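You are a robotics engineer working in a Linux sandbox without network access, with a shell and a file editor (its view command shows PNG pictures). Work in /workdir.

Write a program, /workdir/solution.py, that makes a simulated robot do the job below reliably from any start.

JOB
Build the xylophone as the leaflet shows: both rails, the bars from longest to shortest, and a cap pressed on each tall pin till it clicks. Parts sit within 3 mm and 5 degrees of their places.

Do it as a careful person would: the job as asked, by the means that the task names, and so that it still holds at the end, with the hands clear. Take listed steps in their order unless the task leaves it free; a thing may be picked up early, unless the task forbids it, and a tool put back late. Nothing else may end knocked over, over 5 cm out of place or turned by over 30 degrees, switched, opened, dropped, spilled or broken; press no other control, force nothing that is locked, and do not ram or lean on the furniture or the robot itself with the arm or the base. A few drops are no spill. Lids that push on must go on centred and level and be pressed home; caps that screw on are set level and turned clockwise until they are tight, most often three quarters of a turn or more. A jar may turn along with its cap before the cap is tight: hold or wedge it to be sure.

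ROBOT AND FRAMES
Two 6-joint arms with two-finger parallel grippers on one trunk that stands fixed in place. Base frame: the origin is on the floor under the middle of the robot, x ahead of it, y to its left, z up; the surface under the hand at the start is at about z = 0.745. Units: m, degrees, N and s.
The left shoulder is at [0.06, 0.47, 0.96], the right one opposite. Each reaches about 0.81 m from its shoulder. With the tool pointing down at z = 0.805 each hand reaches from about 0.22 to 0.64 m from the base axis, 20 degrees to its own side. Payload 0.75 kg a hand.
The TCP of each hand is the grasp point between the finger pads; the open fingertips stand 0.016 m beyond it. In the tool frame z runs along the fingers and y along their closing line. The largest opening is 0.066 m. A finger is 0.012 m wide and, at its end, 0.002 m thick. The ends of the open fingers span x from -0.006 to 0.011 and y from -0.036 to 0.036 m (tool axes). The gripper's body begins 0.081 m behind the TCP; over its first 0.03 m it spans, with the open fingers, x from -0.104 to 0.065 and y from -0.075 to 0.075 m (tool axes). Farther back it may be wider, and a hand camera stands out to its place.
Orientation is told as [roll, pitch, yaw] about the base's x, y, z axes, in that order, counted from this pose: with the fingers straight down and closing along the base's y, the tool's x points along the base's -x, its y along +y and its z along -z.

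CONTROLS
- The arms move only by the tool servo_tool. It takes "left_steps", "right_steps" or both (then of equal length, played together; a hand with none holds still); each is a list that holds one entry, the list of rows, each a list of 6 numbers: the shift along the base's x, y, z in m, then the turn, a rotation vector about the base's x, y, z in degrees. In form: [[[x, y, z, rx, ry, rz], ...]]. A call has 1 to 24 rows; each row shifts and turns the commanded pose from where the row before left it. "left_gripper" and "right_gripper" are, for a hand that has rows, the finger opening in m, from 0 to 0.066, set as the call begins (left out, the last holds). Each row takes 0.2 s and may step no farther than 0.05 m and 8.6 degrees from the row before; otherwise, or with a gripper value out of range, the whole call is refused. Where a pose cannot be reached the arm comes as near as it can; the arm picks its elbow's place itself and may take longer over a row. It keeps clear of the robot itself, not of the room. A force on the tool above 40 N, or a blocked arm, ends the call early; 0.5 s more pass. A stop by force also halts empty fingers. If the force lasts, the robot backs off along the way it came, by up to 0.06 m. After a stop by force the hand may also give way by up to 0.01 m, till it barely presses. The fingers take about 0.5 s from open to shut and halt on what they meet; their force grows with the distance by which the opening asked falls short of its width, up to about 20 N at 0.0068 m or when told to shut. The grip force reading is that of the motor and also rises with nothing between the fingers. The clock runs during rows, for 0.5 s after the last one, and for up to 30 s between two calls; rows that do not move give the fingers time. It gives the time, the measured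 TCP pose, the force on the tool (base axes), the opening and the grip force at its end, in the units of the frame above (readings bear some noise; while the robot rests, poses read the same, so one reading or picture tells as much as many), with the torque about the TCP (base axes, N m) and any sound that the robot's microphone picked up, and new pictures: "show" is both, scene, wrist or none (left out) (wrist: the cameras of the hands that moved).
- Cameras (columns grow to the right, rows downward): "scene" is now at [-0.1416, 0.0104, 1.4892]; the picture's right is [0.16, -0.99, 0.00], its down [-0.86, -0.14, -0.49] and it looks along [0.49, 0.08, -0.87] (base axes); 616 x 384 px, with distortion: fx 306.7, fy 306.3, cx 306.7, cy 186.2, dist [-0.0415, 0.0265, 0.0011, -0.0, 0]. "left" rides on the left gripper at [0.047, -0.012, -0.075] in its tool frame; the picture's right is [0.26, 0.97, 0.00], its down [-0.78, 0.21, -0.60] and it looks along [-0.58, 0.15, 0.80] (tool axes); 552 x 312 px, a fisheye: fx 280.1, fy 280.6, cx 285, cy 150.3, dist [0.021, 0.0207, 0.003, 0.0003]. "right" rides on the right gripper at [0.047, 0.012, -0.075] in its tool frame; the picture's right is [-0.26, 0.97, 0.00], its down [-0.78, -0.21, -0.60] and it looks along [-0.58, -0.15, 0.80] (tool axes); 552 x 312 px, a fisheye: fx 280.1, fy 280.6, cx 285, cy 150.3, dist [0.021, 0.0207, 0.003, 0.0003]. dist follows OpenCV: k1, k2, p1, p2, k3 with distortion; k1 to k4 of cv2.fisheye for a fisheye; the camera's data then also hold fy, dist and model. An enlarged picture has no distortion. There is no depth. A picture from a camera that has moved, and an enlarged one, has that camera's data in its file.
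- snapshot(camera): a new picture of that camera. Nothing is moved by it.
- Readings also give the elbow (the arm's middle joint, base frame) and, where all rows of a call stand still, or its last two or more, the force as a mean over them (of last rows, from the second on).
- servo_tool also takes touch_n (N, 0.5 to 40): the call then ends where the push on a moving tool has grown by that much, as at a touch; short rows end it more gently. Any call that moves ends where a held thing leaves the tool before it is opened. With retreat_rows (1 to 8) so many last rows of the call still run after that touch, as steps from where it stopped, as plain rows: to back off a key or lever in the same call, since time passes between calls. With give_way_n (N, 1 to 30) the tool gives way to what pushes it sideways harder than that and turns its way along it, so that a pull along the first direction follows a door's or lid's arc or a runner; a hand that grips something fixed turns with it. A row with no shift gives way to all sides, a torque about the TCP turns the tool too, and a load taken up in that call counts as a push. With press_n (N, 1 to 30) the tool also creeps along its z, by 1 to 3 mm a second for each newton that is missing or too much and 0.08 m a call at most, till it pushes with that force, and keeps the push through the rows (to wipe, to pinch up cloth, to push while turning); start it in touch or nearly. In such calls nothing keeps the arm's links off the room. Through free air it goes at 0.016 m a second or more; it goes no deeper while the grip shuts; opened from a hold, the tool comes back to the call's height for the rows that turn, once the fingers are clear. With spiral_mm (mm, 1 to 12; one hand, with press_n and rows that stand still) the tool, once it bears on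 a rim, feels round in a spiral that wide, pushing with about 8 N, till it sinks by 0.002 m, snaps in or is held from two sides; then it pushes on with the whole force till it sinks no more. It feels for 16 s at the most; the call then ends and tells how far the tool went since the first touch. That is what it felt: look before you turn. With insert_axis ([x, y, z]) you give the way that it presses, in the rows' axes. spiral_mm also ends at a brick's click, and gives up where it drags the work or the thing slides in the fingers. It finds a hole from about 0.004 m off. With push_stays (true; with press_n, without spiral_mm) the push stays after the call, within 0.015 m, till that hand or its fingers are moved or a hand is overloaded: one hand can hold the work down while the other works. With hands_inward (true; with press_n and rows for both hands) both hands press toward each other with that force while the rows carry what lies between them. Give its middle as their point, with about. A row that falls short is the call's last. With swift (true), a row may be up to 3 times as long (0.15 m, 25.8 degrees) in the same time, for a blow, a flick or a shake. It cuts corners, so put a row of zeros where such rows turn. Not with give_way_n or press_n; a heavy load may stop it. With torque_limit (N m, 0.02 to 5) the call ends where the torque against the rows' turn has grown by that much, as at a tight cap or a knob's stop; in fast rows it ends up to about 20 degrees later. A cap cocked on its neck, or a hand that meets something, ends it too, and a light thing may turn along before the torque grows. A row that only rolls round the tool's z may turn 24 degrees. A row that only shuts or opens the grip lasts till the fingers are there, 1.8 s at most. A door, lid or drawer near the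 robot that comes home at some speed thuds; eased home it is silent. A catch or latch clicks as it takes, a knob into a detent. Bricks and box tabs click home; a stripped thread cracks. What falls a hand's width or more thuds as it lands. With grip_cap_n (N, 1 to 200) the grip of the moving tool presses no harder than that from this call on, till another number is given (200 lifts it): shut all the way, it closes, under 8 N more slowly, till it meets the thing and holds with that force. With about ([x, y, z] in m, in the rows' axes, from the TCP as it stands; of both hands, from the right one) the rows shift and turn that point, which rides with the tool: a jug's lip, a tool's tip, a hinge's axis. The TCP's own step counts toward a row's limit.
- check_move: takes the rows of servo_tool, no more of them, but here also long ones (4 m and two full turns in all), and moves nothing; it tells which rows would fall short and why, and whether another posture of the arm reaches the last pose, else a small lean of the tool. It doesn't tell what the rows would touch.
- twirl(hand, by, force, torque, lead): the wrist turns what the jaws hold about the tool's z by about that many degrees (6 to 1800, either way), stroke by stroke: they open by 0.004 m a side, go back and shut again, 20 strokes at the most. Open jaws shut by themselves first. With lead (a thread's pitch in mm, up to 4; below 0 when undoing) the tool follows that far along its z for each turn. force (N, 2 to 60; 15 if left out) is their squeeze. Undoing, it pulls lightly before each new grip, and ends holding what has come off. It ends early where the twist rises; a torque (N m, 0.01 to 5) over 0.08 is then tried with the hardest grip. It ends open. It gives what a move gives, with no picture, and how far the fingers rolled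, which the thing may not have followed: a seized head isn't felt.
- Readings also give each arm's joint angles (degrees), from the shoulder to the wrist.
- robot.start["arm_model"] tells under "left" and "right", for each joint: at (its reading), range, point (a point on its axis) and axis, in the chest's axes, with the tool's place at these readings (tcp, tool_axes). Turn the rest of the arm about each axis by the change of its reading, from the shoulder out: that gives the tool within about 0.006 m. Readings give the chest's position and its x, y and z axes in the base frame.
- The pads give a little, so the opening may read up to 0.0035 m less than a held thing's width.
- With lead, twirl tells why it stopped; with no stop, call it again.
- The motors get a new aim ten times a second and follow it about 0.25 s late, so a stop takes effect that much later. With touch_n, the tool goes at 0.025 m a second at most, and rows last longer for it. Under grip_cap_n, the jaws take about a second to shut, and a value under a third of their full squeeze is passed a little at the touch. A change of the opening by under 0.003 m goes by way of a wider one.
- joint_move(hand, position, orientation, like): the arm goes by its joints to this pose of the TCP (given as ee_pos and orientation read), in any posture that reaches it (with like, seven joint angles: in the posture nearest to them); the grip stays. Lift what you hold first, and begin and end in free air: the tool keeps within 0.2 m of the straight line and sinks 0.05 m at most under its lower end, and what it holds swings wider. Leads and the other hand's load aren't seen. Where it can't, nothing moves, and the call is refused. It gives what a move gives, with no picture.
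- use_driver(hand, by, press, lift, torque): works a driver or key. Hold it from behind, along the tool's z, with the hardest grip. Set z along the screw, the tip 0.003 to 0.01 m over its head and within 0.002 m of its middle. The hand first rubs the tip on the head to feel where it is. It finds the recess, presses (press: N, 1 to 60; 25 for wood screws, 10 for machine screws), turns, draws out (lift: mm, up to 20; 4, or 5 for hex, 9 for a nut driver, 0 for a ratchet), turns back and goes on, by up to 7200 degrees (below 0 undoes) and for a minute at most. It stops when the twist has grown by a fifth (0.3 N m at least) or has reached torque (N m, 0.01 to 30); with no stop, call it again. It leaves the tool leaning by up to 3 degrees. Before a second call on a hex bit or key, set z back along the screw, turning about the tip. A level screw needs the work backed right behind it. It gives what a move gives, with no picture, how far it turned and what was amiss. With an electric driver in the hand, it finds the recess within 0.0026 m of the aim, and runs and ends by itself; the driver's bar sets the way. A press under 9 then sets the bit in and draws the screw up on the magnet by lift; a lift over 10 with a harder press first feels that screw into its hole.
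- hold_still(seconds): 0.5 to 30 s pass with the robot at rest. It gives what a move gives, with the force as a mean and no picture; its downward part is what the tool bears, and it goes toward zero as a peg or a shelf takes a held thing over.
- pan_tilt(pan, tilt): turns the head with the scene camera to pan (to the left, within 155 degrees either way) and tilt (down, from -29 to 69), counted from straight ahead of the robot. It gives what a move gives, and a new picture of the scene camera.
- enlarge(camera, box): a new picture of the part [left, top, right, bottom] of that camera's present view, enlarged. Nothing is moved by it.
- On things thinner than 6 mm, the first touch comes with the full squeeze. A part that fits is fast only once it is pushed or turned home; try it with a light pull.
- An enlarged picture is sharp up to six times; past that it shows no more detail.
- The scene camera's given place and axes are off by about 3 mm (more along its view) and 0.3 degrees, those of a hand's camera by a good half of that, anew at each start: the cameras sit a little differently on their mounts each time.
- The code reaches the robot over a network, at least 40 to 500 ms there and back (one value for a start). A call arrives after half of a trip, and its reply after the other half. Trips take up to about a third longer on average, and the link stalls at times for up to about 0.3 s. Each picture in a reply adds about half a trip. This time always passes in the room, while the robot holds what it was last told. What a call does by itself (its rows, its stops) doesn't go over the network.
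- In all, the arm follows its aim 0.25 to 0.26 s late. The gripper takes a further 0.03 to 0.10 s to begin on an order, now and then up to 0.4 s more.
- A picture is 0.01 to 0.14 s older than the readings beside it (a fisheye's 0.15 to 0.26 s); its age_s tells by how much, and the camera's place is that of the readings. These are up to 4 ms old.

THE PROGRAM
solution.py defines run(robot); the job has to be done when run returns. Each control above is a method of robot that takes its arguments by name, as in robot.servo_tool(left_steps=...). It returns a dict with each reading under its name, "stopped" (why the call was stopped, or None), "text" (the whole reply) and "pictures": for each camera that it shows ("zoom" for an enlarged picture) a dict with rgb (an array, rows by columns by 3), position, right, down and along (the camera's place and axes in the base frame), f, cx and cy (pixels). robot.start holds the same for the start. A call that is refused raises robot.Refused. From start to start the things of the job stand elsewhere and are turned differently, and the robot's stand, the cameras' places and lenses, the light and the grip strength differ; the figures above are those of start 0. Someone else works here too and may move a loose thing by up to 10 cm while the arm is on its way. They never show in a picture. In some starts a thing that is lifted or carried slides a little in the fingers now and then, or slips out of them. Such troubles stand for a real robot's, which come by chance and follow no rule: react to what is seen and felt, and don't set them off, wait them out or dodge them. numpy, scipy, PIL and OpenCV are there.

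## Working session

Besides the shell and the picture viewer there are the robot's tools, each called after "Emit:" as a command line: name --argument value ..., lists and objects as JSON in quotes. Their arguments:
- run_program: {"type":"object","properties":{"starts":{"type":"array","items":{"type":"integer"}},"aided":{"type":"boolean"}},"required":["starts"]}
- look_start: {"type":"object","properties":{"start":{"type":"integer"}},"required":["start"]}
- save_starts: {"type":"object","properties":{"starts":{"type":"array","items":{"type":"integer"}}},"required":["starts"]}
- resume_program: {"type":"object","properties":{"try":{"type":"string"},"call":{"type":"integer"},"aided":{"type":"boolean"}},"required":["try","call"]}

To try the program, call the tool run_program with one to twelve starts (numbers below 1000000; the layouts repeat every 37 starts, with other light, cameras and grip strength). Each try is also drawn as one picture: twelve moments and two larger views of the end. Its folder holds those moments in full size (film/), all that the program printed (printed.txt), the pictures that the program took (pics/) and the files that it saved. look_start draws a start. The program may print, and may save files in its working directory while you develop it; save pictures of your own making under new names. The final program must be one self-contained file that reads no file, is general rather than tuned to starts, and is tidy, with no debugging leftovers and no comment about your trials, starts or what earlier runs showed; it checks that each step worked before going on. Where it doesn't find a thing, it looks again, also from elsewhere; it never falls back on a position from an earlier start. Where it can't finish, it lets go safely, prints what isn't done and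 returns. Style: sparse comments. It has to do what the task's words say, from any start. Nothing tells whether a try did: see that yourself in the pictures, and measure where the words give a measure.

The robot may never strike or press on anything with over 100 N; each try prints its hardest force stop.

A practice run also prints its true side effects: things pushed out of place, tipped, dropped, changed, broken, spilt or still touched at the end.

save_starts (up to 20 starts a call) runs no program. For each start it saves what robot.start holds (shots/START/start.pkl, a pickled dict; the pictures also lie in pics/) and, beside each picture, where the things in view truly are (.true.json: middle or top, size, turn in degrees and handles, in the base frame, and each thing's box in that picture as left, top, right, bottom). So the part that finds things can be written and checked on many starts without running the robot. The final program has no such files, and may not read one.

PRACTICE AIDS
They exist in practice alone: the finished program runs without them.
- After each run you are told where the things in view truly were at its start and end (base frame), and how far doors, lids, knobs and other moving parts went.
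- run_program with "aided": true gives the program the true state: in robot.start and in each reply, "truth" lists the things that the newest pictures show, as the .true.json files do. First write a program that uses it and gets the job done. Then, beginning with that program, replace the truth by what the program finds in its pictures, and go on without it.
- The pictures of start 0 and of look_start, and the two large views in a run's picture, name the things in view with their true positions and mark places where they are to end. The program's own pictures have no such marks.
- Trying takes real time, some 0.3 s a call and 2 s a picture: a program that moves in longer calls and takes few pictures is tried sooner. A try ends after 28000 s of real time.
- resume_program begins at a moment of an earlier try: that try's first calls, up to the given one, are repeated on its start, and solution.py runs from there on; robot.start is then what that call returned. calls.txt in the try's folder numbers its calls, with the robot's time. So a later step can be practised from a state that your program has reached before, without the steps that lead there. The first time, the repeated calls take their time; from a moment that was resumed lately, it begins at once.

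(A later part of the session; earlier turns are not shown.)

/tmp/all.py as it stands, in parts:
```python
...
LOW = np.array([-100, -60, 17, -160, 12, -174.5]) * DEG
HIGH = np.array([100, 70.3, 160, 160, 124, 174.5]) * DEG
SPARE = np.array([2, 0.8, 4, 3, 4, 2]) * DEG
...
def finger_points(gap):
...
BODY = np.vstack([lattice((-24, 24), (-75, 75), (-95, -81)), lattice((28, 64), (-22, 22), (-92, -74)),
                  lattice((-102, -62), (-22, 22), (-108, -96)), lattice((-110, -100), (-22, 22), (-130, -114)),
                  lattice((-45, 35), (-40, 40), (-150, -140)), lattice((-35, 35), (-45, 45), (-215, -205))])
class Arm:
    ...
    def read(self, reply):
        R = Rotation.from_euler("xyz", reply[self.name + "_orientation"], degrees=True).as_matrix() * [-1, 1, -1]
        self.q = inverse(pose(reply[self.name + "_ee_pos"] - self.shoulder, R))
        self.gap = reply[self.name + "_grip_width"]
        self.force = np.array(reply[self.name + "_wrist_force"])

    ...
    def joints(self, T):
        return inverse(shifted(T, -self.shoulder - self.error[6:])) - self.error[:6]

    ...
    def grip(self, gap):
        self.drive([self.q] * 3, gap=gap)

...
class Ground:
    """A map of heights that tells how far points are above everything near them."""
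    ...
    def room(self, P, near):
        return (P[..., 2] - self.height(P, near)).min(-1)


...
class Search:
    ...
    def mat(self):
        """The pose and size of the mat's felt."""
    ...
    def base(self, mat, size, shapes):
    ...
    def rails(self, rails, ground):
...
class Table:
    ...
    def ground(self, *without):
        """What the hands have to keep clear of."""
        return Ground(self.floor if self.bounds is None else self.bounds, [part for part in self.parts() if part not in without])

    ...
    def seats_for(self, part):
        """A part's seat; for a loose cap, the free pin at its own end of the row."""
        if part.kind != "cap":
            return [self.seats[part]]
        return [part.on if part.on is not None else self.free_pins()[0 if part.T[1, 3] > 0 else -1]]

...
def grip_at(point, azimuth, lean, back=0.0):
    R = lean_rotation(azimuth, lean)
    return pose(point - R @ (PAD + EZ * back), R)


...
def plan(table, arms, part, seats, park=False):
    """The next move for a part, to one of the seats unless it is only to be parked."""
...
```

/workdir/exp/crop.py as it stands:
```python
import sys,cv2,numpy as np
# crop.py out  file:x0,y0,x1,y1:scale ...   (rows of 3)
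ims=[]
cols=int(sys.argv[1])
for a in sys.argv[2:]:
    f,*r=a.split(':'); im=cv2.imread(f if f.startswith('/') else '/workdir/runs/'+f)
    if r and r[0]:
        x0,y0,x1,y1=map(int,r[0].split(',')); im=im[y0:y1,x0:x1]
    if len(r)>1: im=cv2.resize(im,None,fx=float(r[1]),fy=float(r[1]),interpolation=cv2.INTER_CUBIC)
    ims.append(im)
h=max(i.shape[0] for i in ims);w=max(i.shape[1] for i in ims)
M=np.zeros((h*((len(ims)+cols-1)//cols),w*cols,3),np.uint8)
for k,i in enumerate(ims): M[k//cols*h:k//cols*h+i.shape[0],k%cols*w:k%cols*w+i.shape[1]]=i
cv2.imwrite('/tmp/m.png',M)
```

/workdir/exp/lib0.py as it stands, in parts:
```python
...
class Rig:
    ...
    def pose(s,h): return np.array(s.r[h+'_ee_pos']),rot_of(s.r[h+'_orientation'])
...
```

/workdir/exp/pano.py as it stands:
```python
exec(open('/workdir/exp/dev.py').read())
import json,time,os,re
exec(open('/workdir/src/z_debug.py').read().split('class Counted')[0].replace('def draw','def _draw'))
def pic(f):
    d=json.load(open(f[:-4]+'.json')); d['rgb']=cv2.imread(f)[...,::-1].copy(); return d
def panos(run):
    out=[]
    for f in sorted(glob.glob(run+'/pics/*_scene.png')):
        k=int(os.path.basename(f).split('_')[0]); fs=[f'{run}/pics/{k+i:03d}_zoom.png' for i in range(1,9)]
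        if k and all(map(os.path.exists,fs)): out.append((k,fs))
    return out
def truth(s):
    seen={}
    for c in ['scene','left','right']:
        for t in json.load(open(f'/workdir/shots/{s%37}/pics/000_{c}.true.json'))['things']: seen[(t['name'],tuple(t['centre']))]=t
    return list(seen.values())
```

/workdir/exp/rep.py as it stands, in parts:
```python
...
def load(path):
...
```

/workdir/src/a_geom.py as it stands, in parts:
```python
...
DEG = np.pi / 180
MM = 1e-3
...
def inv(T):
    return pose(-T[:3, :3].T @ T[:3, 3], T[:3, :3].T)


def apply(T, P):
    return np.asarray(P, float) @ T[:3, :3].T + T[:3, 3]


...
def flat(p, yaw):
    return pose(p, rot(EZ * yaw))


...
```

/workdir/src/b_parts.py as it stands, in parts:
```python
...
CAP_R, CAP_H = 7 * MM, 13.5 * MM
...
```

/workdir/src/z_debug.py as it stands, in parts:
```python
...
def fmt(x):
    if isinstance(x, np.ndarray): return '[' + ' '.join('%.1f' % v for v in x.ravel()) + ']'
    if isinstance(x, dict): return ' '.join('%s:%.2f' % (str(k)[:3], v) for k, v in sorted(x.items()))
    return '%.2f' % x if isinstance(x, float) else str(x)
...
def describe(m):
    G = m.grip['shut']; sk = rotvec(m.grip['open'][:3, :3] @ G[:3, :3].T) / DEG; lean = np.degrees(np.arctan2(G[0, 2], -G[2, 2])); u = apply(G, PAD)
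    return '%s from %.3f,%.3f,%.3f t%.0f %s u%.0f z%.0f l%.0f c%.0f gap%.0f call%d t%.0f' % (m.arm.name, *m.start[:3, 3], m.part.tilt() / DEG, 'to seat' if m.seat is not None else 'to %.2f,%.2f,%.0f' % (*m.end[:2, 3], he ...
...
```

```bash
cd /workdir; echo ---61; sed -n 1,50p runs/040_start61/log.txt | cut -c1-170; echo ---63; sed -n 15,75p runs/040_start63/log.txt | cut -c1-170
```

```text
---61
travel left 25 [-0.3 -1.1 -0.5 -0.1 0.2 -0.0]
travel right 24 [-0.1 -0.1 -0.3 -0.4 0.5 0.1]
  lump 0.89 [637.4 -119.5 763.0]
survey 18 loose; 8 caps []
  pic 1 survey
MOVE a cap right from 0.637,-0.119,0.756 t0 to 0.42,0.02,10 u-2 z10 l30 c1 gap26 call13 t13
travel right 26 [-2.4 -1.2 -0.8 0.2 -0.1 0.1]
fingers [45.9 12.2 -75.4]
orient 0.93 667 [-0.9 -10.2 -7.7 -2.9 2.2 2.2] True [-0.4 0.5 0.4 1.0 1.1 -3.6] [5.9 1.1 4.4]
  pic 2 orient
travel right 33 [-1.0 0.1 0.7 0.1 0.0 0.4]
orient 0.89 794 [1.4 3.9 2.7 0.7 0.3 1.0] True [-0.3 0.6 -0.5 1.6 1.9 -4.1] [7.7 0.0 2.6]
  pic 3 orient
travel right 24 [1.0 1.5 0.7 -0.2 0.2 0.2]
orient 0.89 779 [1.1 0.1 1.1 -0.2 0.2 0.2] True [-0.2 0.4 -0.1 1.6 1.9 -4.2] [9.0 0.9 2.8]
  pic 4 orient
travel right 13 [-0.8 0.1 0.4 0.1 -0.2 0.2]
orient 0.84 86 [0.7 -0.0 -2.8 -0.3 0.7 -0.1] True
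  cap [85.9] tilt 0.00 level 745.00 1.32
sight a cap 0.91 40 0.47 bla:0.91 [9.3 -5.0 -11.2 0.0 -0.0 -0.0]
  pic 5 sight a cap
MOVE the maple rail right from 0.303,-0.090,0.756 t0 to seat u-91 z9 l34 c0 gap30 call30 t78
travel right 36 [2.4 2.4 -1.0 -0.4 0.5 -0.1]
orient 0.86 463 [-0.1 -1.2 -1.5 -0.0 -0.6 0.2] True
sight the maple rail 0.81 239 0.47 bra:0.97 gre:0.94 hol:1.00 map:0.45 [0.2 0.1 0.4 0.1 0.1 -0.1]
  pic 6 sight the maple rail
  down 0.47 [-4.0 -3.4 5.6]
  at grip 0.48 [0.4 -0.1 0.2 0.1 0.1 -0.3]
  gripped 17.20 [0.5 0.1 0.6 0.2 0.3 -0.3]
held 0.75 225 0.55 bra:0.86 gre:0.82 hol:0.00 map:0.66 [-0.0 0.0 0.1 0.0 -0.1 0.3] gap 17.20
  pic 7 held
travel right 16 [-0.7 1.2 -3.2 0.0 -0.2 0.1]
held 0.68 204 0.60 bra:0.84 gre:0.91 hol:0.29 map:0.21 [0.2 0.0 0.0 0.2 0.0 -0.1] gap 17.20
base 0.95 62 0.13 dow:0.00 woo:1.00 [-0.3 -0.2 -0.5 -0.0 -0.0 -0.1]
  pic 8 base
  misses [2.9 0.9 28.2 2.9 1.2 29.1]
  hover 0.94 [-0.1 0.4 18.3 -0.1 -1.4 18.4]
held 0.65 195 0.63 bra:0.86 gre:0.89 hol:0.21 map:0.12 [0.0 -0.2 -0.0 -0.4 0.0 -0.1] gap 17.20
base 1.00 62 0.13 woo:1.00 [0.3 -0.4 -0.0 -0.1 -0.0 -0.4]
  pic 9 base
  misses [0.4 0.3 18.2 0.4 -0.1 18.6]
  hover 0.48 [0.4 0.3 18.2 0.4 -0.1 18.6]
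  thread [0.5 -2.3 13.7 0.5 -0.7 14.0]
  stir [-1.6 2.1 8.3 -1.6 4.0 5.4] [14.5 6.1 -4.4]
held 0.67 200 0.60 bra:0.86 gre:0.90 hol:0.64 map:0.10 [0.1 0.0 -0.0 -0.1 0.5 -0.4] gap 17.20
  base others 1.00 1.00
base 1.00 65 0.14 woo:1.00 [-2.2 -0.4 0.2 -0.0 0.0 0.1]
  pic 10 base
  misses [-1.1 0.2 8.5 -1.1 0.1 3.3]
held 0.66 199 0.62 bra:0.81 gre:0.93 hol:0.71 map:0.06 [-0.0 -0.1 -0.0 -0.2 -0.0 -0.0] gap 17.20
---63
orient 0.85 882 [-1.5 -0.2 -0.3 -0.1 0.1 -0.5] True [0.7 0.2 0.2 -3.2 -0.5 3.1] [-4.9 1.9 0.9]
  pic 4 orient
travel right 27 [-0.2 -0.1 0.2 0.2 -0.1 -0.2]
orient 0.86 595 [0.5 0.6 0.0 -0.1 -0.1 -0.1] True
sight the maple rail 0.94 278 0.41 bra:0.81 gre:0.96 hol:1.00 map:1.00 [-0.4 1.0 -0.1 2.2 -0.0 0.1]
  pic 5 sight the maple rail
  down 2.22 [-7.8 -4.5 3.1]
  at grip 0.59 [-0.7 0.0 0.3 -0.3 -0.0 0.3]
  gripped 17.40 [-0.7 0.5 -0.1 -0.3 0.2 0.4]
held 0.93 268 0.58 bra:0.86 gre:0.93 hol:0.85 map:1.00 [-0.2 -0.1 0.9 0.4 -0.3 -0.2] gap 17.40
  pic 6 held
travel right 10 [-10.2 13.0 -7.0 -1.6 -0.0 2.1]
  searched for the held part
held 0.30 83 0.58 bra:0.34 gre:0.45 hol:0.00 map:0.00 [2.4 1.6 -13.2 -0.8 -3.9 6.2] gap 19.20
  pic 7 held?
TROUBLE the maple rail is not seen in the fingers
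travel right 16 [3.1 -16.5 11.2 2.0 -0.4 -1.7]
  put down [-1.7 -5.5 4.2 -0.4 -0.4 -0.7]
travel right 18 [-2.5 -3.8 -0.1 -0.8 0.6 0.4]
  lump 0.94 [289.9 104.8 752.0]
survey 18 loose; 8 caps []
  pic 8 survey
MOVE the maple rail right from 0.384,-0.236,0.756 t1 to seat u-104 z9 l30 c1 gap30 call54 t120
travel right 19 [2.3 -0.0 -1.5 -0.3 -0.1 -0.0]
orient 0.87 544 [2.3 -0.6 0.1 -0.1 -0.1 -0.1] True
  near bar 6 1.00 79 [0.3 1.3 0.2 -0.0 -0.0 -0.2]
sight the maple rail 0.95 272 0.41 bra:0.81 gre:0.98 hol:1.00 map:0.99 [-0.2 1.6 0.2 2.2 -0.1 0.1]
  pic 9 sight the maple rail
  down 0.80 [2.1 -0.8 4.6]
  at grip 0.52 [0.1 0.1 -0.8 -0.2 -0.1 0.2]
  gripped 17.30 [-0.2 -0.3 0.1 -0.0 -0.1 -0.0]
held 0.82 233 0.55 bra:0.59 gre:0.89 hol:0.43 map:0.94 [-0.1 0.5 0.2 -0.0 0.2 0.1] gap 17.30
  pic 10 held
travel right 16 [3.0 2.1 -4.2 -0.4 0.2 -0.2]
held 0.57 159 0.62 bra:0.69 gre:0.76 hol:0.36 map:0.11 [0.1 -0.2 -0.2 -0.9 0.1 -0.0] gap 17.30
base 0.97 61 0.17 woo:0.97 [-0.7 0.2 -0.1 0.0 0.0 0.3]
  pic 11 base
  misses [-0.6 1.3 25.0 -0.6 -0.1 23.5]
  hover 0.76 [0.3 -0.7 20.5 0.3 -0.7 21.5]
held 0.55 153 0.53 bra:0.67 gre:0.70 hol:0.64 map:0.10 [0.0 -0.2 -0.0 -0.6 0.1 0.0] gap 17.30
base 0.98 61 0.22 woo:0.98 [1.0 -0.2 0.9 0.0 0.0 -0.1]
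  pic 12 base
  misses [0.3 -0.0 19.1 0.3 -0.1 19.7]
  hover 0.61 [0.3 -0.0 19.1 0.3 -0.1 19.7]
  thread [-0.4 -0.8 11.5 -0.4 -1.2 12.5]
  stir [-2.4 1.9 6.1 -2.4 1.8 3.5] [13.7 5.2 -3.9]
held 0.55 152 0.51 bra:0.72 gre:0.71 hol:0.50 map:0.07 [0.0 -0.1 0.0 -0.3 0.6 -0.3] gap 17.00
  base others 0.98 0.98
base 0.98 62 0.13 woo:0.98 [-1.2 -0.8 -0.1 0.0 0.0 -0.2]
  pic 13 base
  misses [-1.6 0.6 6.4 -1.7 -0.1 1.1]
held 0.51 143 0.50 bra:0.67 gre:0.69 hol:0.57 map:0.00 [-0.0 -0.1 0.2 -0.1 -0.0 0.1] gap 17.00
base 0.97 66 0.15 woo:0.97 [0.0 -0.2 -0.4 0.0 -0.0 0.1]
  pic 14 base
  misses [-0.9 -0.3 -0.2 -0.9 -0.6 -0.4]
base 0.96 64 0.15 woo:0.96 [-0.2 -0.2 0.6 -0.0 0.0 -0.1]
  pic 15 base
check 0.71 203 bra:0.95 gre:0.99 hol:1.00 map:0.00 [0.7 0.5 0.4 0.7 1.0 1.3]
  pic 16 check
  base shift 2.06
MOVE the walnut rail left from 0.363,-0.067,0.756 t1 to seat u-91 z9 l30 c0 gap30 call76 t163
```

```bash
cd /workdir; grep -nE "MOVE the maple|down|at grip|sight the maple" runs/039_start223/log.txt | head -8; grep -hE "MOVE the maple rail.*t8" runs/03*/log.txt | head; grep -nE "MOVE bar 8" runs/040_start266/log.txt; for r in runs/03*; do s=${r##*start}; if [ $((s%37)) = 7 ]; then echo $r; grep -E "MOVE bar 8" $r/log.txt; fi; done; sed -n 15,50p runs/040_start59/log.txt | cut -c1-150; python3 exp/crop.py 3 040_start260/d011.jpg 040_start260/d013.jpg 040_start260/d012.jpg:500,150,1600,750:0.5 040_start63/d006.jpg 040_start63/d007.jpg 040_start63/d008.jpg:700,100,1800,700:0.5
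```

```text
29:  down -0.75 [-3.5 1.7 3.7]
30:  at grip 0.86 [-1.0 0.2 0.2 -0.2 -0.2 0.1]
36:  put down [-2.0 1.3 -2.1 -0.3 -0.3 0.1]
37:MOVE the maple rail left from 0.339,0.127,0.754 t89 to 0.37,0.13,90 u21 z28 l0 c5 gap16 call46 t104
40:sight the maple rail 0.84 282 0.67 bra:0.89 gre:0.90 hol:0.67 map:0.72 [0.7 -0.2 -0.8 -0.0 -0.1 0.0]
41:  pic 10 sight the maple rail
42:  down 0.12 [0.7 -0.6 2.9]
43:  at grip 1.40 [-0.1 -1.4 0.2 -0.0 0.2 0.1]
MOVE the maple rail left from 0.339,0.133,0.754 t89 to 0.37,0.13,-90 u-21 z28 l0 c4 gap16 call48 t105
MOVE the maple rail left from 0.548,-0.021,0.783 t89 to 0.41,-0.02,-90 u21 z27 l0 c2 gap16 call49 t109
MOVE the maple rail left from 0.333,0.133,0.754 t89 to 0.37,0.13,90 u21 z28 l0 c3 gap16 call47 t109
MOVE the maple rail left from 0.335,0.131,0.754 t89 to 0.46,0.19,-90 u-21 z28 l0 c5 gap16 call66 t138
MOVE the maple rail left from 0.328,0.122,0.754 t89 to 0.36,0.12,90 u21 z28 l0 c4 gap16 call47 t110
MOVE the maple rail left from 0.329,0.121,0.754 t89 to 0.36,0.18,90 u-21 z28 l0 c5 gap16 call65 t138
MOVE the maple rail left from 0.339,0.127,0.754 t89 to 0.37,0.13,90 u21 z28 l0 c5 gap16 call46 t104
417:MOVE bar 8 right from 0.306,-0.313,0.751 t25 to seat u-34 z12 l41 c12 gap38 call328 t519
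439:MOVE bar 8 right from 0.306,-0.313,0.751 t25 to 0.38,0.00,75 u50 z9 l34 c11 gap31 call350 t551
461:MOVE bar 8 right from 0.306,-0.313,0.751 t25 to seat u8 z9 l34 c26 gap31 call373 t594
483:MOVE bar 8 right from 0.306,-0.313,0.751 t25 to seat u-50 z12 l41 c32 gap38 call396 t636
505:MOVE bar 8 right from 0.306,-0.313,0.751 t26 to 0.38,0.00,75 u50 z9 l34 c39 gap31 call419 t680
527:MOVE bar 8 right from 0.306,-0.313,0.751 t26 to seat u-50 z9 l41 c54 gap31 call442 t731
549:MOVE bar 8 right from 0.306,-0.313,0.751 t26 to seat u17 z12 l41 c57 gap38 call465 t789
571:MOVE bar 8 right from 0.306,-0.313,0.751 t26 to 0.38,0.00,90 u50 z9 l41 c67 gap31 call488 t849
runs/030_start7
runs/031_start7
runs/032_start44
MOVE bar 8 right from 0.284,-0.315,0.755 t34 to 0.36,-0.00,90 u25 z9 l34 c10 gap50 call371 t652 skew24,8
MOVE bar 8 right from 0.363,-0.002,0.756 t0 to seat u-34 z9 l30 c0 gap38 call390 t699
runs/033_start81
MOVE bar 8 right from 0.298,-0.315,0.755 t34 to 0.38,-0.00,90 u0 z9 l34 c7 gap43 call441 t780 skew-12,-8
MOVE bar 8 right from 0.379,-0.004,0.756 t0 to seat u-34 z9 l30 c0 gap38 call459 t820
runs/036_start118
MOVE bar 8 right from 0.301,-0.312,0.751 t25 to 0.38,0.00,90 u0 z9 l28 c5 gap38 call318 t560 skew0,-8
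MOVE bar 8 right from 0.303,-0.312,0.752 t34 to 0.38,0.00,90 u0 z12 l34 c10 gap43 call320 t574 skew-12,-8
MOVE bar 8 right from 0.380,0.002,0.756 t0 to seat u-34 z9 l30 c0 gap38 call336 t608
runs/038_start192
MOVE bar 8 right from 0.305,-0.322,0.755 t34 to 0.38,-0.01,90 u0 z9 l39 c10 gap43 call353 t737 skew-12,-8
MOVE bar 8 right from 0.383,-0.011,0.756 t0 to seat u0 z9 l30 c2 gap38 call370 t781
runs/039_start192
MOVE bar 8 right from 0.304,-0.322,0.755 t34 to 0.38,-0.01,90 u0 z9 l39 c9 gap43 call343 t618 skew-12,-8
MOVE bar 8 right from 0.383,-0.011,0.756 t0 to seat u-17 z9 l30 c1 gap38 call360 t658
travel left 12 [0.6 -1.4 0.1 -0.1 0.1 -0.0]
base 0.92 90 0.33 dow:0.72 woo:1.00 [1.7 -0.1 1.2 -0.1 -0.0 0.1]
  pic 5 base
  down 0.34 [2.1 -1.3 4.1]
  at grip 0.77 [0.5 -0.7 -0.1 -0.1 0.1 -0.1]
  pulled [-25.4 0.7 -14.4 0.0 0.0 0.0] 7.70
travel left 26 [0.2 0.6 -0.3 -0.1 0.4 -0.0]
survey 18 loose; 8 caps []
  pic 6 survey
MOVE the maple rail left from 0.471,0.081,0.756 t0 to 0.45,0.08,-75 u65 z9 l30 c2 gap30 call48 t98
travel left 23 [2.7 -0.0 -2.3 0.0 0.3 0.0]
orient 0.89 702 [1.1 1.5 -1.1 0.1 -0.4 0.3] True
sight the maple rail 0.89 413 0.34 bra:0.76 gre:0.87 hol:1.00 map:0.95 [0.6 -0.3 0.6 -0.7 -0.0 -0.1]
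  pic 7 sight the maple rail
  down -0.05 [0.1 -0.8 2.9]
  at grip 0.11 [-0.1 0.0 -0.0 0.1 0.1 -0.2]
  gripped 17.40 [-0.1 0.2 0.2 0.0 0.1 -0.2]
held 0.86 324 0.52 bra:0.81 gre:0.86 hol:1.00 map:0.89 [-0.0 -0.2 -0.0 -0.2 -0.3 0.1] gap 17.40
  pic 8 held
travel left 7 [-0.2 0.5 0.8 -0.3 -0.2 -0.2]
held 0.87 327 0.54 bra:0.81 gre:0.89 hol:1.00 map:0.88 [-0.0 0.0 0.0 -0.1 -0.0 0.0] gap 17.40
orient 0.89 219 [0.9 0.5 -0.2 0.1 0.1 0.1] True
  put down [-0.4 0.2 -0.1 0.1 0.1 0.1]
MOVE the maple rail left from 0.452,0.081,0.756 t0 to seat u-117 z9 l30 c1 gap30 call64 t130
travel left 11 [-2.8 0.7 1.8 -0.3 -0.4 -0.3]
orient 0.79 491 [-0.6 0.2 0.9 0.5 -0.0 -0.1] True
  near the walnut rail 0.86 207 [-0.1 -1.0 0.8 -1.0 0.2 -0.0]
sight the maple rail 0.92 250 0.35 bra:0.84 gre:0.90 hol:1.00 map:1.00 [-0.4 0.7 0.5 -0.1 0.1 0.2]
  pic 9 sight the maple rail
  down -0.88 [1.5 0.9 4.2]
  at grip 0.75 [-0.8 -0.4 0.6 -0.0 0.2 -0.1]
  gripped 17.70 [-1.2 -0.6 0.6 0.1 -0.0 -0.1]
held 0.92 241 0.50 bra:0.85 gre:0.90 hol:1.00 map:0.98 [0.1 0.7 -0.2 -0.3 3.2 -0.0] gap 17.70
  pic 10 held
travel left 13 [-4.0 -8.2 -7.2 1.3 0.1 -1.2]
  searched for the held part
```

View /tmp/m.png

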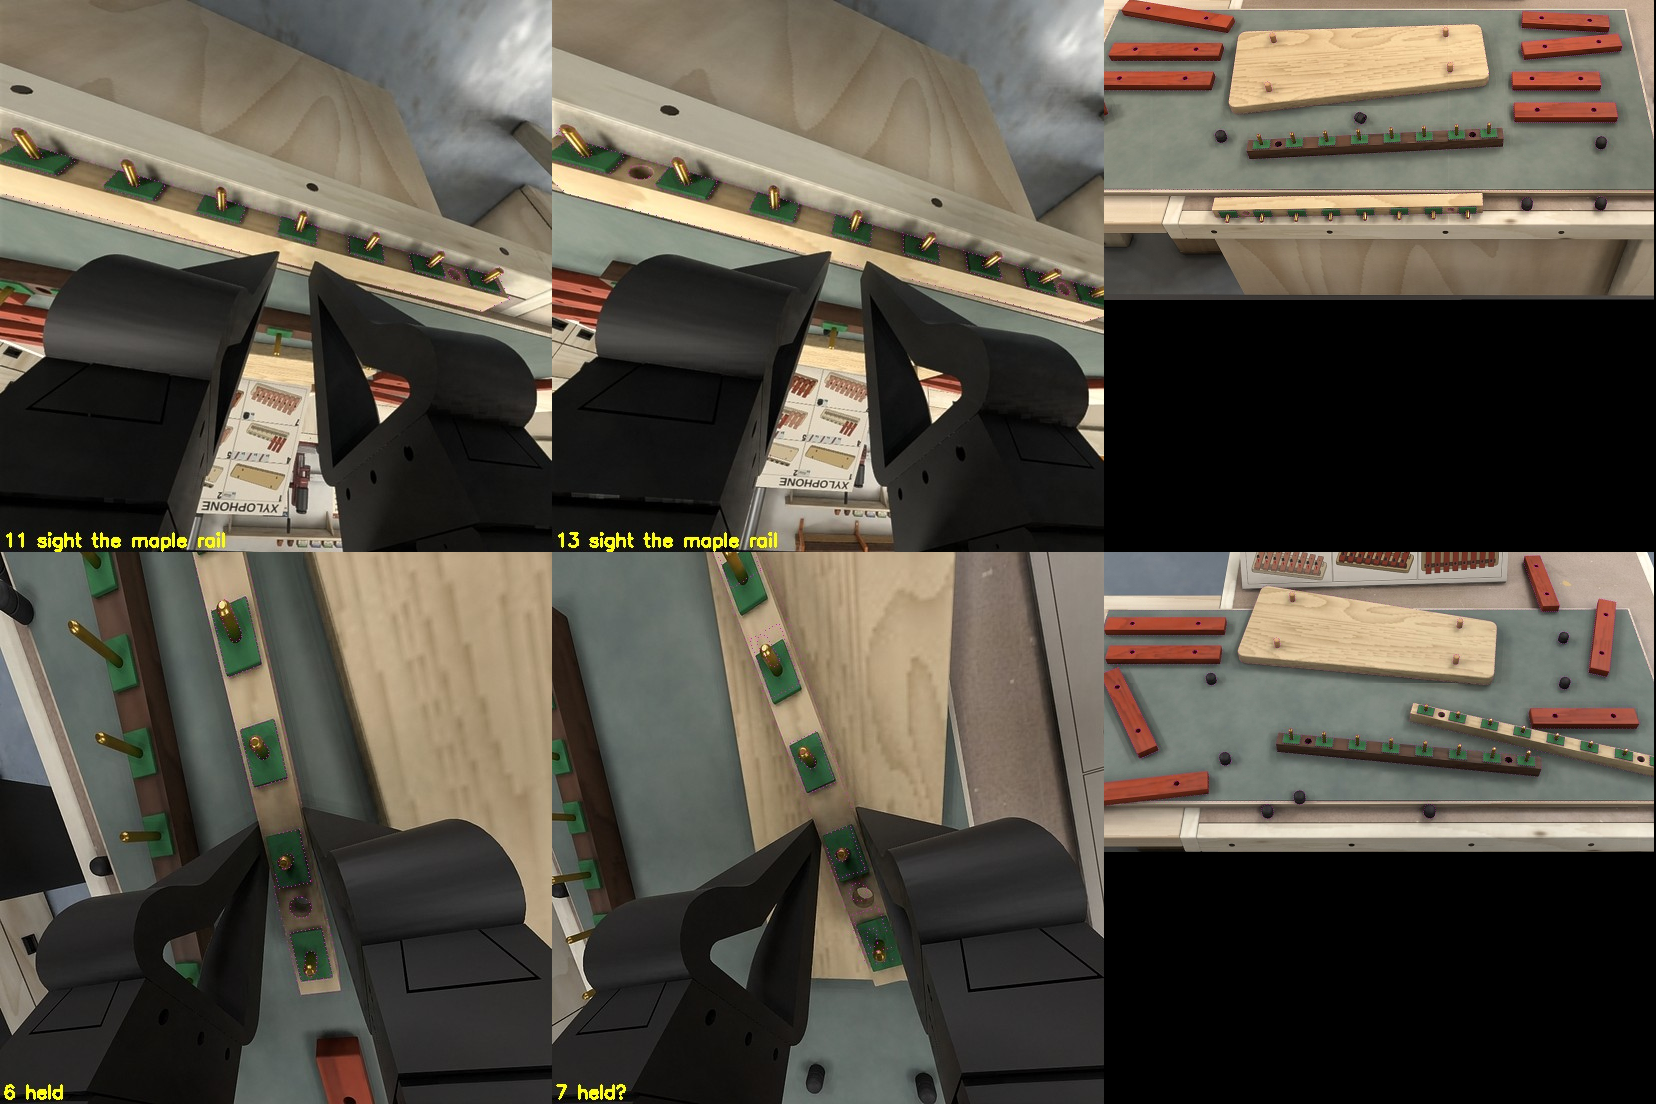

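```bash
cd /workdir; cat src/b_parts.py; cat > /tmp/t5.py <<'E'
exec(open('/workdir/exp/rep.py').read())
for run,call in (('039_start223',46),('040_start260',68),('040_start260',86),('040_start260',160)):
    j=load('/workdir/runs/%s/state%04d.gz'%(run,call)); t=j.table; p=t.rails[0]
    m=plan(t,j.arms,p,t.seats_for(p)); T=m.start@m.grip['open']
    F=apply(T,finger_points(m.gap)); B=apply(T,BODY)
    print(run,describe(m)); print('  z axis',fmt(T[:3,2]*100),'x axis',fmt(T[:3,0]*100),'tcp',fmt(T[:3,3]*1000),'lowest finger',fmt(F[F[:,2].argmin()]*1000),'lowest body',fmt(B[B[:,2].argmin()]*1000),'q',fmt(m.arm.joints(T)/DEG))
    R=apply(inv(m.start),F); k=np.abs(R[:,1])<0.009; print('  min z over rail',R[k,2].min()*1000)
E
python3 /tmp/t5.py; python3 exp/crop.py 3 039_start223/d010.jpg 039_start223/d011.jpg 040_start260/d024.jpg; sed -n 110,135p runs/040_start260/log.txt | cut -c1-150
```

```text
# ---------------------------------------------------------------- the kit

TABLE, MAT = 0.745, 0.756
PITCH = 42.05 * MM
PIN_U = (np.arange(8) - 3.5) * PITCH
HOLE_U = 3 * PITCH
RAIL_L, RAIL_W, RAIL_H = 331.6 * MM, 18 * MM, 18 * MM
PAD_TOP = 20 * MM
WOODS = ("maple", "walnut")
PIN_TOP = {"maple": 31 * MM, "walnut": 40 * MM}
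BASE_H, DOWEL_TOP = 18 * MM, 32 * MM
BAR_L = (176 - 7.4 * np.arange(8)) * MM
BAR_W, BAR_H = 26 * MM, 12 * MM
BAR_HOLE = 0.277 * BAR_L
CAP_R, CAP_H = 7 * MM, 13.5 * MM
SLANT = np.arctan2(BAR_HOLE[0] - BAR_HOLE[7], 7 * 42 * MM)


def ring(x, y, z, r, n=16):
    a = np.arange(n) * 2 * np.pi / n
    return np.c_[x + r * np.cos(a), y + r * np.sin(a), np.full(n, z)]


def block(x, y, z0, z1, lx, ly, cuts=2):
    return np.array([[x + a * lx, y + b * ly, z] for a in np.linspace(-0.5, 0.5, cuts)
                     for b in (-0.5, 0.5) for z in (z0, z1)])


def peg(x, y, z0, z1, r, dome):
    return np.vstack([ring(x, y, z0, r), ring(x, y, z1 - dome, r),
                      ring(x, y, z1 - 0.3 * dome, r - 0.3 * dome), ring(x, y, z1, max(r - dome, 0.1 * r))])


def moved(T, shapes):
    return [(kind, apply(T, V)) for kind, V in shapes]


def rail_place(name):
    """A rail's pose on the base (base axes: x to the far side, y to the wide end)."""
    side = 1 if name == "maple" else -1
    return flat([side * BAR_HOLE.mean(), 0, BASE_H], np.pi / 2 - side * SLANT)


def bar_place(i):
    return pose([0, (3.5 - i) * 42 * MM, BASE_H + PAD_TOP])


def cap_place(i):
    return pose(apply(rail_place("walnut"), [PIN_U[7 - i], 0, PAD_TOP + BAR_H]))


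def pin_tip():
    return peg(0, 0, 0, PIN_TOP["walnut"] - PAD_TOP - BAR_H - 0.7 * MM, 2.2 * MM, 1.2 * MM)


def dowel(name, end):
    return apply(rail_place(name), [end * HOLE_U, 0, 0])


def base_outline():
    corners = [(sx * w, sy * 168.8 * MM) for sx in (-1, 1) for sy, w in ((1, 61.9 * MM), (-1, 44.1 * MM))]
    rim = cv2.convexHull(np.vstack([ring(x, y, 0, 10.7 * MM, 32)[:, :2] for x, y in corners]).astype(np.float32))[:, 0]
    mids = [a + (b - a) * t for a, b in zip(rim, np.roll(rim, 1, 0)) if np.linalg.norm(a - b) > 0.05
            for t in np.linspace(0.1, 0.9, 9)]
    rim = np.vstack([rim, mids])
    return np.vstack([np.c_[rim, np.full(len(rim), z)] for z in (1.2 * MM, BASE_H - 0.2 * MM)])


def base_shapes(bare=WOODS):
    pegs = [("dowel", peg(*dowel(n, e), DOWEL_TOP, 4.1 * MM, 1.8 * MM)) for n in bare for e in (-1, 1)]
    return [("wood", base_outline())] + pegs


def felt_shapes(size):
    t = np.linspace(-0.5, 0.5, 31)[:, None]
    sides = [np.c_[t, 0 * t + e] for e in (-0.5, 0.5)] + [np.c_[0 * t + e, t] for e in (-0.5, 0.5)]
    return [("felt", np.pad(np.vstack(sides) * size, ((0, 0), (0, 1))))]


def rail_shapes(name):
    out = [(name, block(0, 0, 0, RAIL_H, RAIL_L, RAIL_W, 12))]
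    out += [("hole", ring(e * HOLE_U, 0, RAIL_H, 4.5 * MM)) for e in (-1, 1)]
    out += [("green", block(u, 0, RAIL_H, PAD_TOP - 0.4 * MM, 21.8 * MM, 13.5 * MM)) for u in PIN_U]
    return out + [("brass", peg(u, 0, PAD_TOP, PIN_TOP[name] - 0.7 * MM, 2.2 * MM, 1.2 * MM)) for u in PIN_U]


def bar_shapes(i):
    holes = [("hole", ring(e * BAR_HOLE[i], 0, z, 3.5 * MM)[::way]) for e in (-1, 1) for z, way in ((BAR_H - 0.2 * MM, 1), (0, -1))]
    return [("red", block(0, 0, 0, BAR_H - 0.25 * MM, BAR_L[i] - 0.4 * MM, BAR_W - 0.5 * MM, 8))] + holes


def cap_shapes():
    profile = np.array([(0, 6.85), (0.4, 7.05), (7.8, 7.05), (10.3, 6.8), (12, 5.6), (13.1, 4.3), (13.5, 2.5)]) * MM
    return [("black", np.vstack([ring(0, 0, z, r, 24) for z, r in profile]))]
039_start223 left from 0.339,0.127,0.754 t89 to 0.37,0.13,90 u21 z28 l0 c5 gap16 call0 t0
  z axis [45.7 0.8 -89.0] x axis [-88.9 -1.6 -45.7] tcp [309.8 147.9 765.9] lowest finger [309.3 158.2 747.9] lowest body [218.7 168.3 802.5] q [-62.3 28.2 119.0 50.4 32.5 -111.8]
  min z over rail 20.92009329361899
orient 0.71 805 [-1.1 0.6 -0.1 -0.2 0.1 -0.2] True [0.8 0.2 0.0 -3.3 1.0 3.0] [-3.0 4.5 2.6]
  pic 23 orient
travel right 21 [-3.4 2.2 -3.7 -0.4 -0.1 0.0]
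orient 0.72 325 [-1.7 0.6 -2.2 0.1 -0.2 -0.2] True
sight the maple rail 0.76 224 0.58 bra:0.81 gre:0.73 hol:0.58 map:0.82 [-0.7 -0.8 -0.4 1.3 -0.1 0.1]
  pic 24 sight the maple rail
  down 7.96 [-0.1 2.8 7.9]
  at grip 5.01 [-5.1 2.5 -6.2 -0.5 -0.7 0.5]
TROUBLE the fingers are stopped on their way down
travel right 33 [-2.5 -0.3 0.3 -0.1 -0.0 -0.0]
survey 18 loose; 8 caps []
  pic 25 survey
MOVE the maple rail left from 0.340,0.128,0.754 t84 to 0.37,0.13,90 u-21 z28 l0 c8 gap16 call189 t509
travel left 27 [2.5 -0.7 -0.0 -0.3 0.2 0.4]
orient 0.71 346 [-0.8 -0.7 1.1 -0.1 0.3 -0.2] True
sight the maple rail 0.74 265 0.57 bra:0.56 gre:0.85 hol:0.58 map:0.76 [0.4 0.3 -0.7 -1.5 -0.2 -0.0]
  pic 26 sight the maple rail
  down 9.20 [-6.1 6.8 22.1]
  at grip 4.91 [-4.2 -1.0 -8.3 0.2 -0.5 -0.1]
TROUBLE the fingers are stopped on their way down
travel left 28 [0.4 1.6 1.2 0.2 0.1 -0.2]
FAILED ['the maple rail', 'the walnut rail', 'bar 1', 'bar 2', 'bar 3', 'bar 4', 'bar 5', 'bar 6', 'bar 7', 'bar 8', '8 of the caps']
END calls 198 clock 561.50 real 882.31 cpu 230.77Traceback (most recent call last):
  File "/tmp/t5.py", line 3, in <module>
    j=load('/workdir/runs/%s/state%04d.gz'%(run,call)); t=j.table; p=t.rails[0]
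  File "<string>", line 6, in load
    binary_file = GzipFile(filename, gz_mode, compresslevel)
    fileobj = self.myfileobj = builtins.open(filename, mode or 'rb')
                               ~~~~~~~~~~~~~^^^^^^^^^^^^^^^^^^^^^^^^
FileNotFoundError: [Errno 2] No such file or directory: '/workdir/runs/040_start260/state0068.gz'
```

View /tmp/m.png

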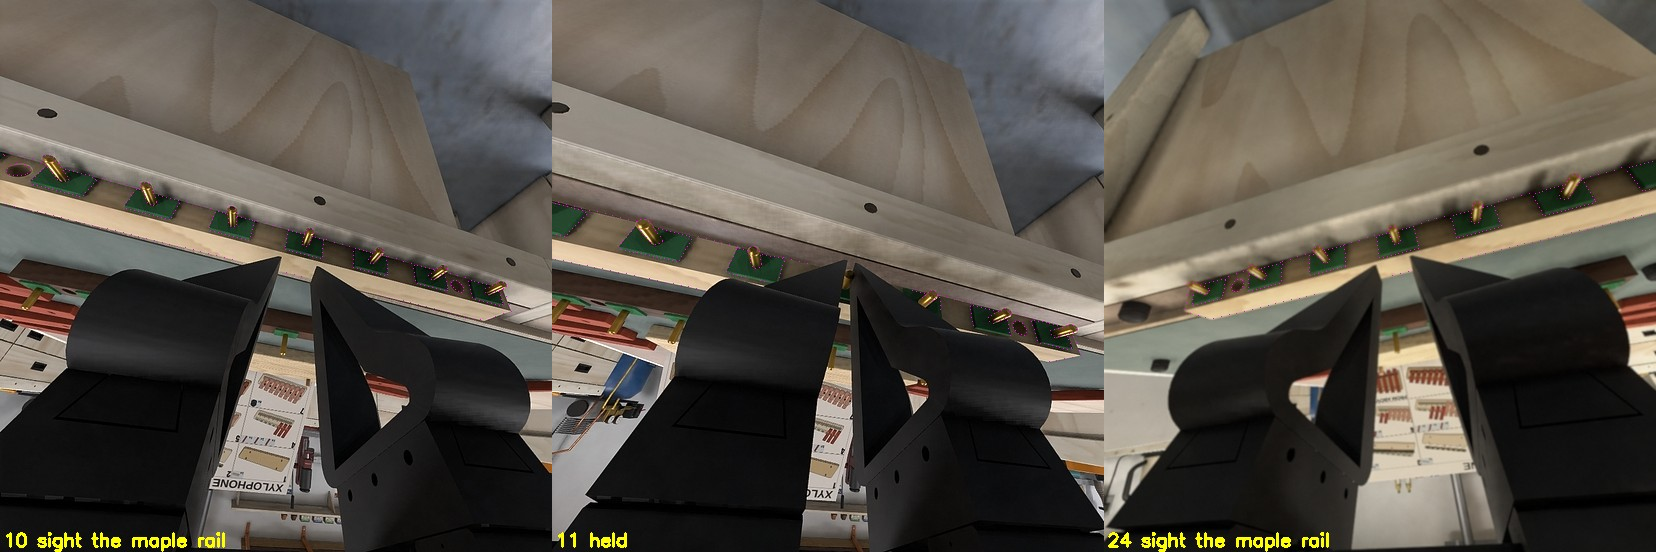

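```bash
cd /workdir; ls runs/040_start61/state* | head -4; ls runs/040_start260/state*; ls runs/040_start266/state03*; cat > /tmp/t6.py <<'E'
exec(open('/workdir/exp/rep.py').read())
j=load('/workdir/runs/040_start61/state0030.gz'); t=j.table
p=max(t.caps,key=lambda c:c.T[0,3]-abs(c.T[1,3])); print(fmt(p.T[:3,3]*1000), 'base',fmt(t.base.T[:3,3]*1000),'mat',fmt(t.mat[:3,3]*1000),t.mat_size)
arm=j.arms[1]; others=t.ground(p); g=Ground(others.z,[p])
for lean in (-45,-42,-39,-36,27,30,33,36,39,42):
  for az in range(0,360,10):
    G=grip_at(np.array([0,0,CAP_H/2]),0,lean*DEG,3.2*MM); T=pose(p.T[:3,3])@flat([0,0,0],az*DEG)@G
    q=arm.joints(T); slack=(np.minimum(q-LOW,HIGH-q)-SPARE)
    if slack.min()>-1.5*DEG:
        print(lean,az,'q',fmt(q/DEG),'slack %.1f'%(slack.min()/DEG),'body %.1f'%(1000*g.room(apply(T,BODY),0.006)),'fingers %.1f'%(1000*others.room(apply(T,finger_points(0.019)),0)))
E
python3 /tmp/t6.py; python3 exp/crop.py 2 040_start61/d005.jpg 040_start61/d001.jpg:1100,100,1800,500:1.3
```

```text
runs/040_start61/state0013.gz
runs/040_start61/state0030.gz
runs/040_start61/state0043.gz
runs/040_start61/state0058.gz
runs/040_start260/state0012.gz
runs/040_start260/state0027.gz
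runs/040_start260/state0045.gz
runs/040_start260/state0086.gz
runs/040_start260/state0104.gz
runs/040_start260/state0123.gz
runs/040_start260/state0142.gz
runs/040_start260/state0160.gz
runs/040_start260/state0189.gz
runs/040_start266/state0306.gz
runs/040_start266/state0328.gz
runs/040_start266/state0350.gz
runs/040_start266/state0373.gz
runs/040_start266/state0396.gz
[647.4 -122.8 745.0] base [536.3 -13.7 756.0] mat [470.1 -13.4 756.0] [0.33 0.79]
-45 170 q [41.0 65.1 49.6 -52.1 43.3 85.6] slack 4.4 body -2.3 fingers -7.1
-45 180 q [39.1 60.6 59.1 -54.3 32.0 81.4] slack 8.9 body -2.3 fingers -5.4
-45 190 q [36.8 57.7 65.2 -53.8 21.6 73.5] slack 5.6 body -2.3 fingers -7.1
-45 230 q [25.9 57.3 66.1 50.0 19.8 -63.0] slack 3.8 body -2.3 fingers -8.8
-45 240 q [23.6 60.0 60.4 51.3 30.0 -71.9] slack 9.5 body 3.4 fingers -8.8
-45 250 q [21.6 64.1 51.7 49.4 41.1 -76.6] slack 5.4 body 3.4 fingers -8.8
-45 260 q [20.1 70.7 37.8 46.2 53.8 -78.5] slack -1.2 body -0.3 fingers -8.8
-42 170 q [40.4 65.6 46.9 -46.3 44.9 79.9] slack 3.9 body 3.1 fingers -6.8
-42 180 q [38.6 61.1 56.3 -46.7 33.9 73.8] slack 8.4 body 3.1 fingers -5.0
-42 190 q [36.4 58.2 62.4 -43.5 24.3 63.1] slack 8.3 body 3.1 fingers -6.8
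-42 200 q [34.0 56.6 65.9 -31.9 16.4 43.5] slack 0.4 body 3.1 fingers -6.8
-42 220 q [28.8 56.4 66.3 25.0 15.3 -29.9] slack -0.7 body 3.1 fingers -8.7
-42 230 q [26.3 57.8 63.2 39.0 22.7 -52.0] slack 6.7 body 3.1 fingers -8.7
-42 240 q [24.1 60.5 57.6 43.3 32.0 -63.8] slack 9.0 body 8.9 fingers -8.7
-42 250 q [22.2 64.6 49.0 43.4 42.8 -70.7] slack 4.9 body 8.9 fingers -8.7
-39 170 q [39.7 66.5 43.7 -40.8 47.2 74.6] slack 3.0 body 8.5 fingers -6.6
-39 180 q [38.0 61.9 53.1 -39.8 36.6 66.9] slack 7.6 body 8.5 fingers -4.6
-39 190 q [36.0 59.0 59.1 -35.1 27.8 54.7] slack 10.5 body 8.5 fingers -6.6
-39 200 q [33.8 57.4 62.6 -23.7 21.1 35.3] slack 5.1 body 8.5 fingers -8.5
-39 210 q [31.4 56.8 63.9 -3.7 18.1 7.1] slack 2.1 body 8.5 fingers -8.5
-39 220 q [29.0 57.2 63.0 17.5 20.2 -22.3] slack 4.2 body 8.5 fingers -8.5
-39 230 q [26.7 58.6 60.0 30.5 26.3 -43.4] slack 10.3 body 8.5 fingers -8.5
-39 240 q [24.6 61.3 54.5 36.1 34.8 -56.7] slack 8.2 body 8.5 fingers -8.5
-39 250 q [22.9 65.5 45.8 37.7 45.1 -65.1] slack 4.0 body 21.3 fingers -8.5
-36 170 q [39.0 67.7 39.7 -35.7 50.1 69.6] slack 1.8 body 13.9 fingers -6.3
-36 180 q [37.5 63.0 49.4 -33.8 40.0 60.9] slack 6.5 body 13.8 fingers -4.2
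-36 190 q [35.6 60.1 55.4 -28.5 31.9 48.1] slack 9.4 body 13.8 fingers -6.3
-36 200 q [33.6 58.5 58.9 -18.3 26.2 29.9] slack 10.2 body 13.8 fingers -8.4
-36 210 q [31.4 57.9 60.1 -3.1 23.8 6.5] slack 7.8 body 13.8 fingers -8.4
-36 220 q [29.1 58.3 59.3 12.6 25.4 -17.5] slack 9.4 body 13.9 fingers -8.4
-36 230 q [27.0 59.7 56.2 23.9 30.6 -36.8] slack 9.8 body 13.9 fingers -8.4
-36 240 q [25.1 62.4 50.8 29.9 38.3 -50.5] slack 7.1 body 13.9 fingers -8.4
-36 250 q [23.5 66.7 41.9 32.4 48.0 -59.9] slack 2.8 body 26.9 fingers -8.4
27 0 q [36.2 67.5 37.6 -20.9 51.9 -131.3] slack 2.0 body 14.0 fingers -2.9
27 10 q [34.7 64.2 44.2 -16.4 45.4 -143.6] slack 5.3 body 14.0 fingers -5.4
27 20 q [33.0 62.5 47.7 -10.0 41.4 -158.2] slack 7.0 body 28.2 fingers -7.9
27 40 q [29.6 62.3 48.1 5.5 40.9 169.5] slack 3.0 body 28.2 fingers -7.9
27 50 q [27.9 63.8 45.0 12.2 44.5 154.5] slack 5.7 body 33.8 fingers -7.9
27 60 q [26.4 66.7 39.1 17.0 50.5 141.8] slack 2.8 body 33.8 fingers -7.9
30 0 q [36.7 65.2 43.4 -24.9 46.8 -127.3] slack 4.3 body 6.3 fingers -3.4
30 10 q [35.1 62.2 49.5 -20.0 39.9 -140.0] slack 7.3 body 6.3 fingers -5.7
30 20 q [33.3 60.5 53.0 -12.3 35.4 -155.9] slack 9.0 body 20.5 fingers -8.1
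30 40 q [29.4 60.3 53.4 7.4 34.9 167.5] slack 5.0 body 20.5 fingers -8.1
30 50 q [27.5 61.8 50.4 15.6 38.9 151.1] slack 7.7 body 26.2 fingers -8.1
30 60 q [25.9 64.5 44.7 21.0 45.3 137.8] slack 5.0 body 26.2 fingers -8.1
30 70 q [24.4 69.1 35.2 24.0 54.2 127.6] slack 0.4 body 26.3 fingers -8.1
30 350 q [38.1 70.4 32.7 -27.5 56.3 -117.7] slack -0.9 body 20.5 fingers -5.7
33 0 q [37.3 63.5 48.0 -29.6 42.4 -122.6] slack 6.0 body -1.4 fingers -3.9
33 10 q [35.5 60.6 54.0 -24.4 34.9 -135.6] slack 8.9 body -1.4 fingers -6.1
33 20 q [33.5 58.9 57.5 -15.3 29.8 -152.9] slack 10.6 body 12.8 fingers -8.3
33 30 q [31.4 58.3 58.7 -2.8 27.7 -173.8] slack -1.3 body 12.8 fingers -8.3
33 40 q [29.2 58.7 57.9 10.0 29.1 164.9] slack 7.6 body 18.5 fingers -8.3
33 50 q [27.2 60.2 54.9 19.8 33.8 146.9] slack 9.3 body 18.5 fingers -8.3
33 60 q [25.3 62.8 49.4 25.7 40.9 133.1] slack 6.7 body 18.5 fingers -8.3
33 70 q [23.8 67.2 40.4 28.5 50.1 123.2] slack 2.3 body 18.6 fingers -8.3
33 350 q [38.8 68.3 38.2 -31.9 52.1 -113.4] slack 1.2 body 12.8 fingers -6.1
36 0 q [37.8 62.3 51.9 -35.0 38.7 -117.2] slack 7.2 body -9.2 fingers -4.4
36 10 q [35.9 59.4 57.9 -30.0 30.4 -130.0] slack 10.1 body -9.2 fingers -6.4
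36 20 q [33.7 57.7 61.4 -19.5 24.5 -148.7] slack 8.5 body 5.0 fingers -8.4
36 30 q [31.4 57.1 62.7 -3.2 22.0 -173.4] slack -0.9 body 5.0 fingers -8.4
36 40 q [29.0 57.5 61.8 13.7 23.7 161.3] slack 7.7 body 10.7 fingers -8.4
36 50 q [26.8 59.0 58.8 25.3 29.1 141.4] slack 10.5 body 10.7 fingers -8.4
36 60 q [24.8 61.6 53.3 31.2 37.0 127.6] slack 7.9 body 10.7 fingers -8.4
36 70 q [23.1 65.8 44.5 33.4 46.8 118.4] slack 3.7 body 10.7 fingers -8.4
36 350 q [39.5 66.9 42.4 -36.7 48.8 -108.7] slack 2.6 body 5.0 fingers -6.4
39 0 q [38.4 61.4 55.3 -41.3 35.6 -111.0] slack 8.1 body -17.1 fingers -4.8
39 10 q [36.3 58.5 61.3 -37.0 26.5 -123.0] slack 10.5 body -17.1 fingers -6.7
39 20 q [33.9 56.8 64.9 -25.5 19.6 -142.6] slack 3.6 body -2.9 fingers -8.6
39 30 q [31.4 56.2 66.2 -3.9 16.4 -172.7] slack -0.2 body -2.9 fingers -8.6
39 40 q [28.8 56.6 65.3 19.1 18.6 155.8] slack 2.6 body 2.8 fingers -8.6
39 50 q [26.4 58.1 62.2 32.4 25.1 134.3] slack 9.1 body 2.8 fingers -8.6
39 60 q [24.3 60.7 56.6 37.7 33.8 121.2] slack 8.8 body 2.8 fingers -8.6
39 70 q [22.5 64.9 48.0 38.8 44.1 113.1] slack 4.6 body 2.8 fingers -8.6
39 350 q [40.1 65.9 45.9 -41.9 46.2 -103.6] slack 3.6 body -2.9 fingers -6.7
42 0 q [38.9 60.8 58.2 -48.3 33.1 -104.0] slack 8.7 body -25.1 fingers -5.3
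42 10 q [36.7 57.9 64.3 -45.9 23.3 -114.1] slack 7.3 body -25.1 fingers -7.0
42 20 q [34.1 56.2 67.9 -34.7 15.2 -133.4] slack -0.8 body -10.9 fingers -7.0
42 50 q [26.1 57.5 65.2 41.6 21.7 125.1] slack 5.7 body -5.2 fingers -8.7
42 60 q [23.8 60.1 59.5 45.1 31.2 113.9] slack 9.4 body -5.2 fingers -8.7
42 70 q [21.8 64.2 50.8 44.5 42.0 107.5] slack 5.3 body -5.1 fingers -8.7
42 80 q [20.4 71.0 36.9 42.3 54.7 104.3] slack -1.5 body -5.1 fingers -8.7
42 350 q [40.8 65.2 48.8 -47.4 44.2 -98.2] slack 4.3 body -10.9 fingers -7.0
```

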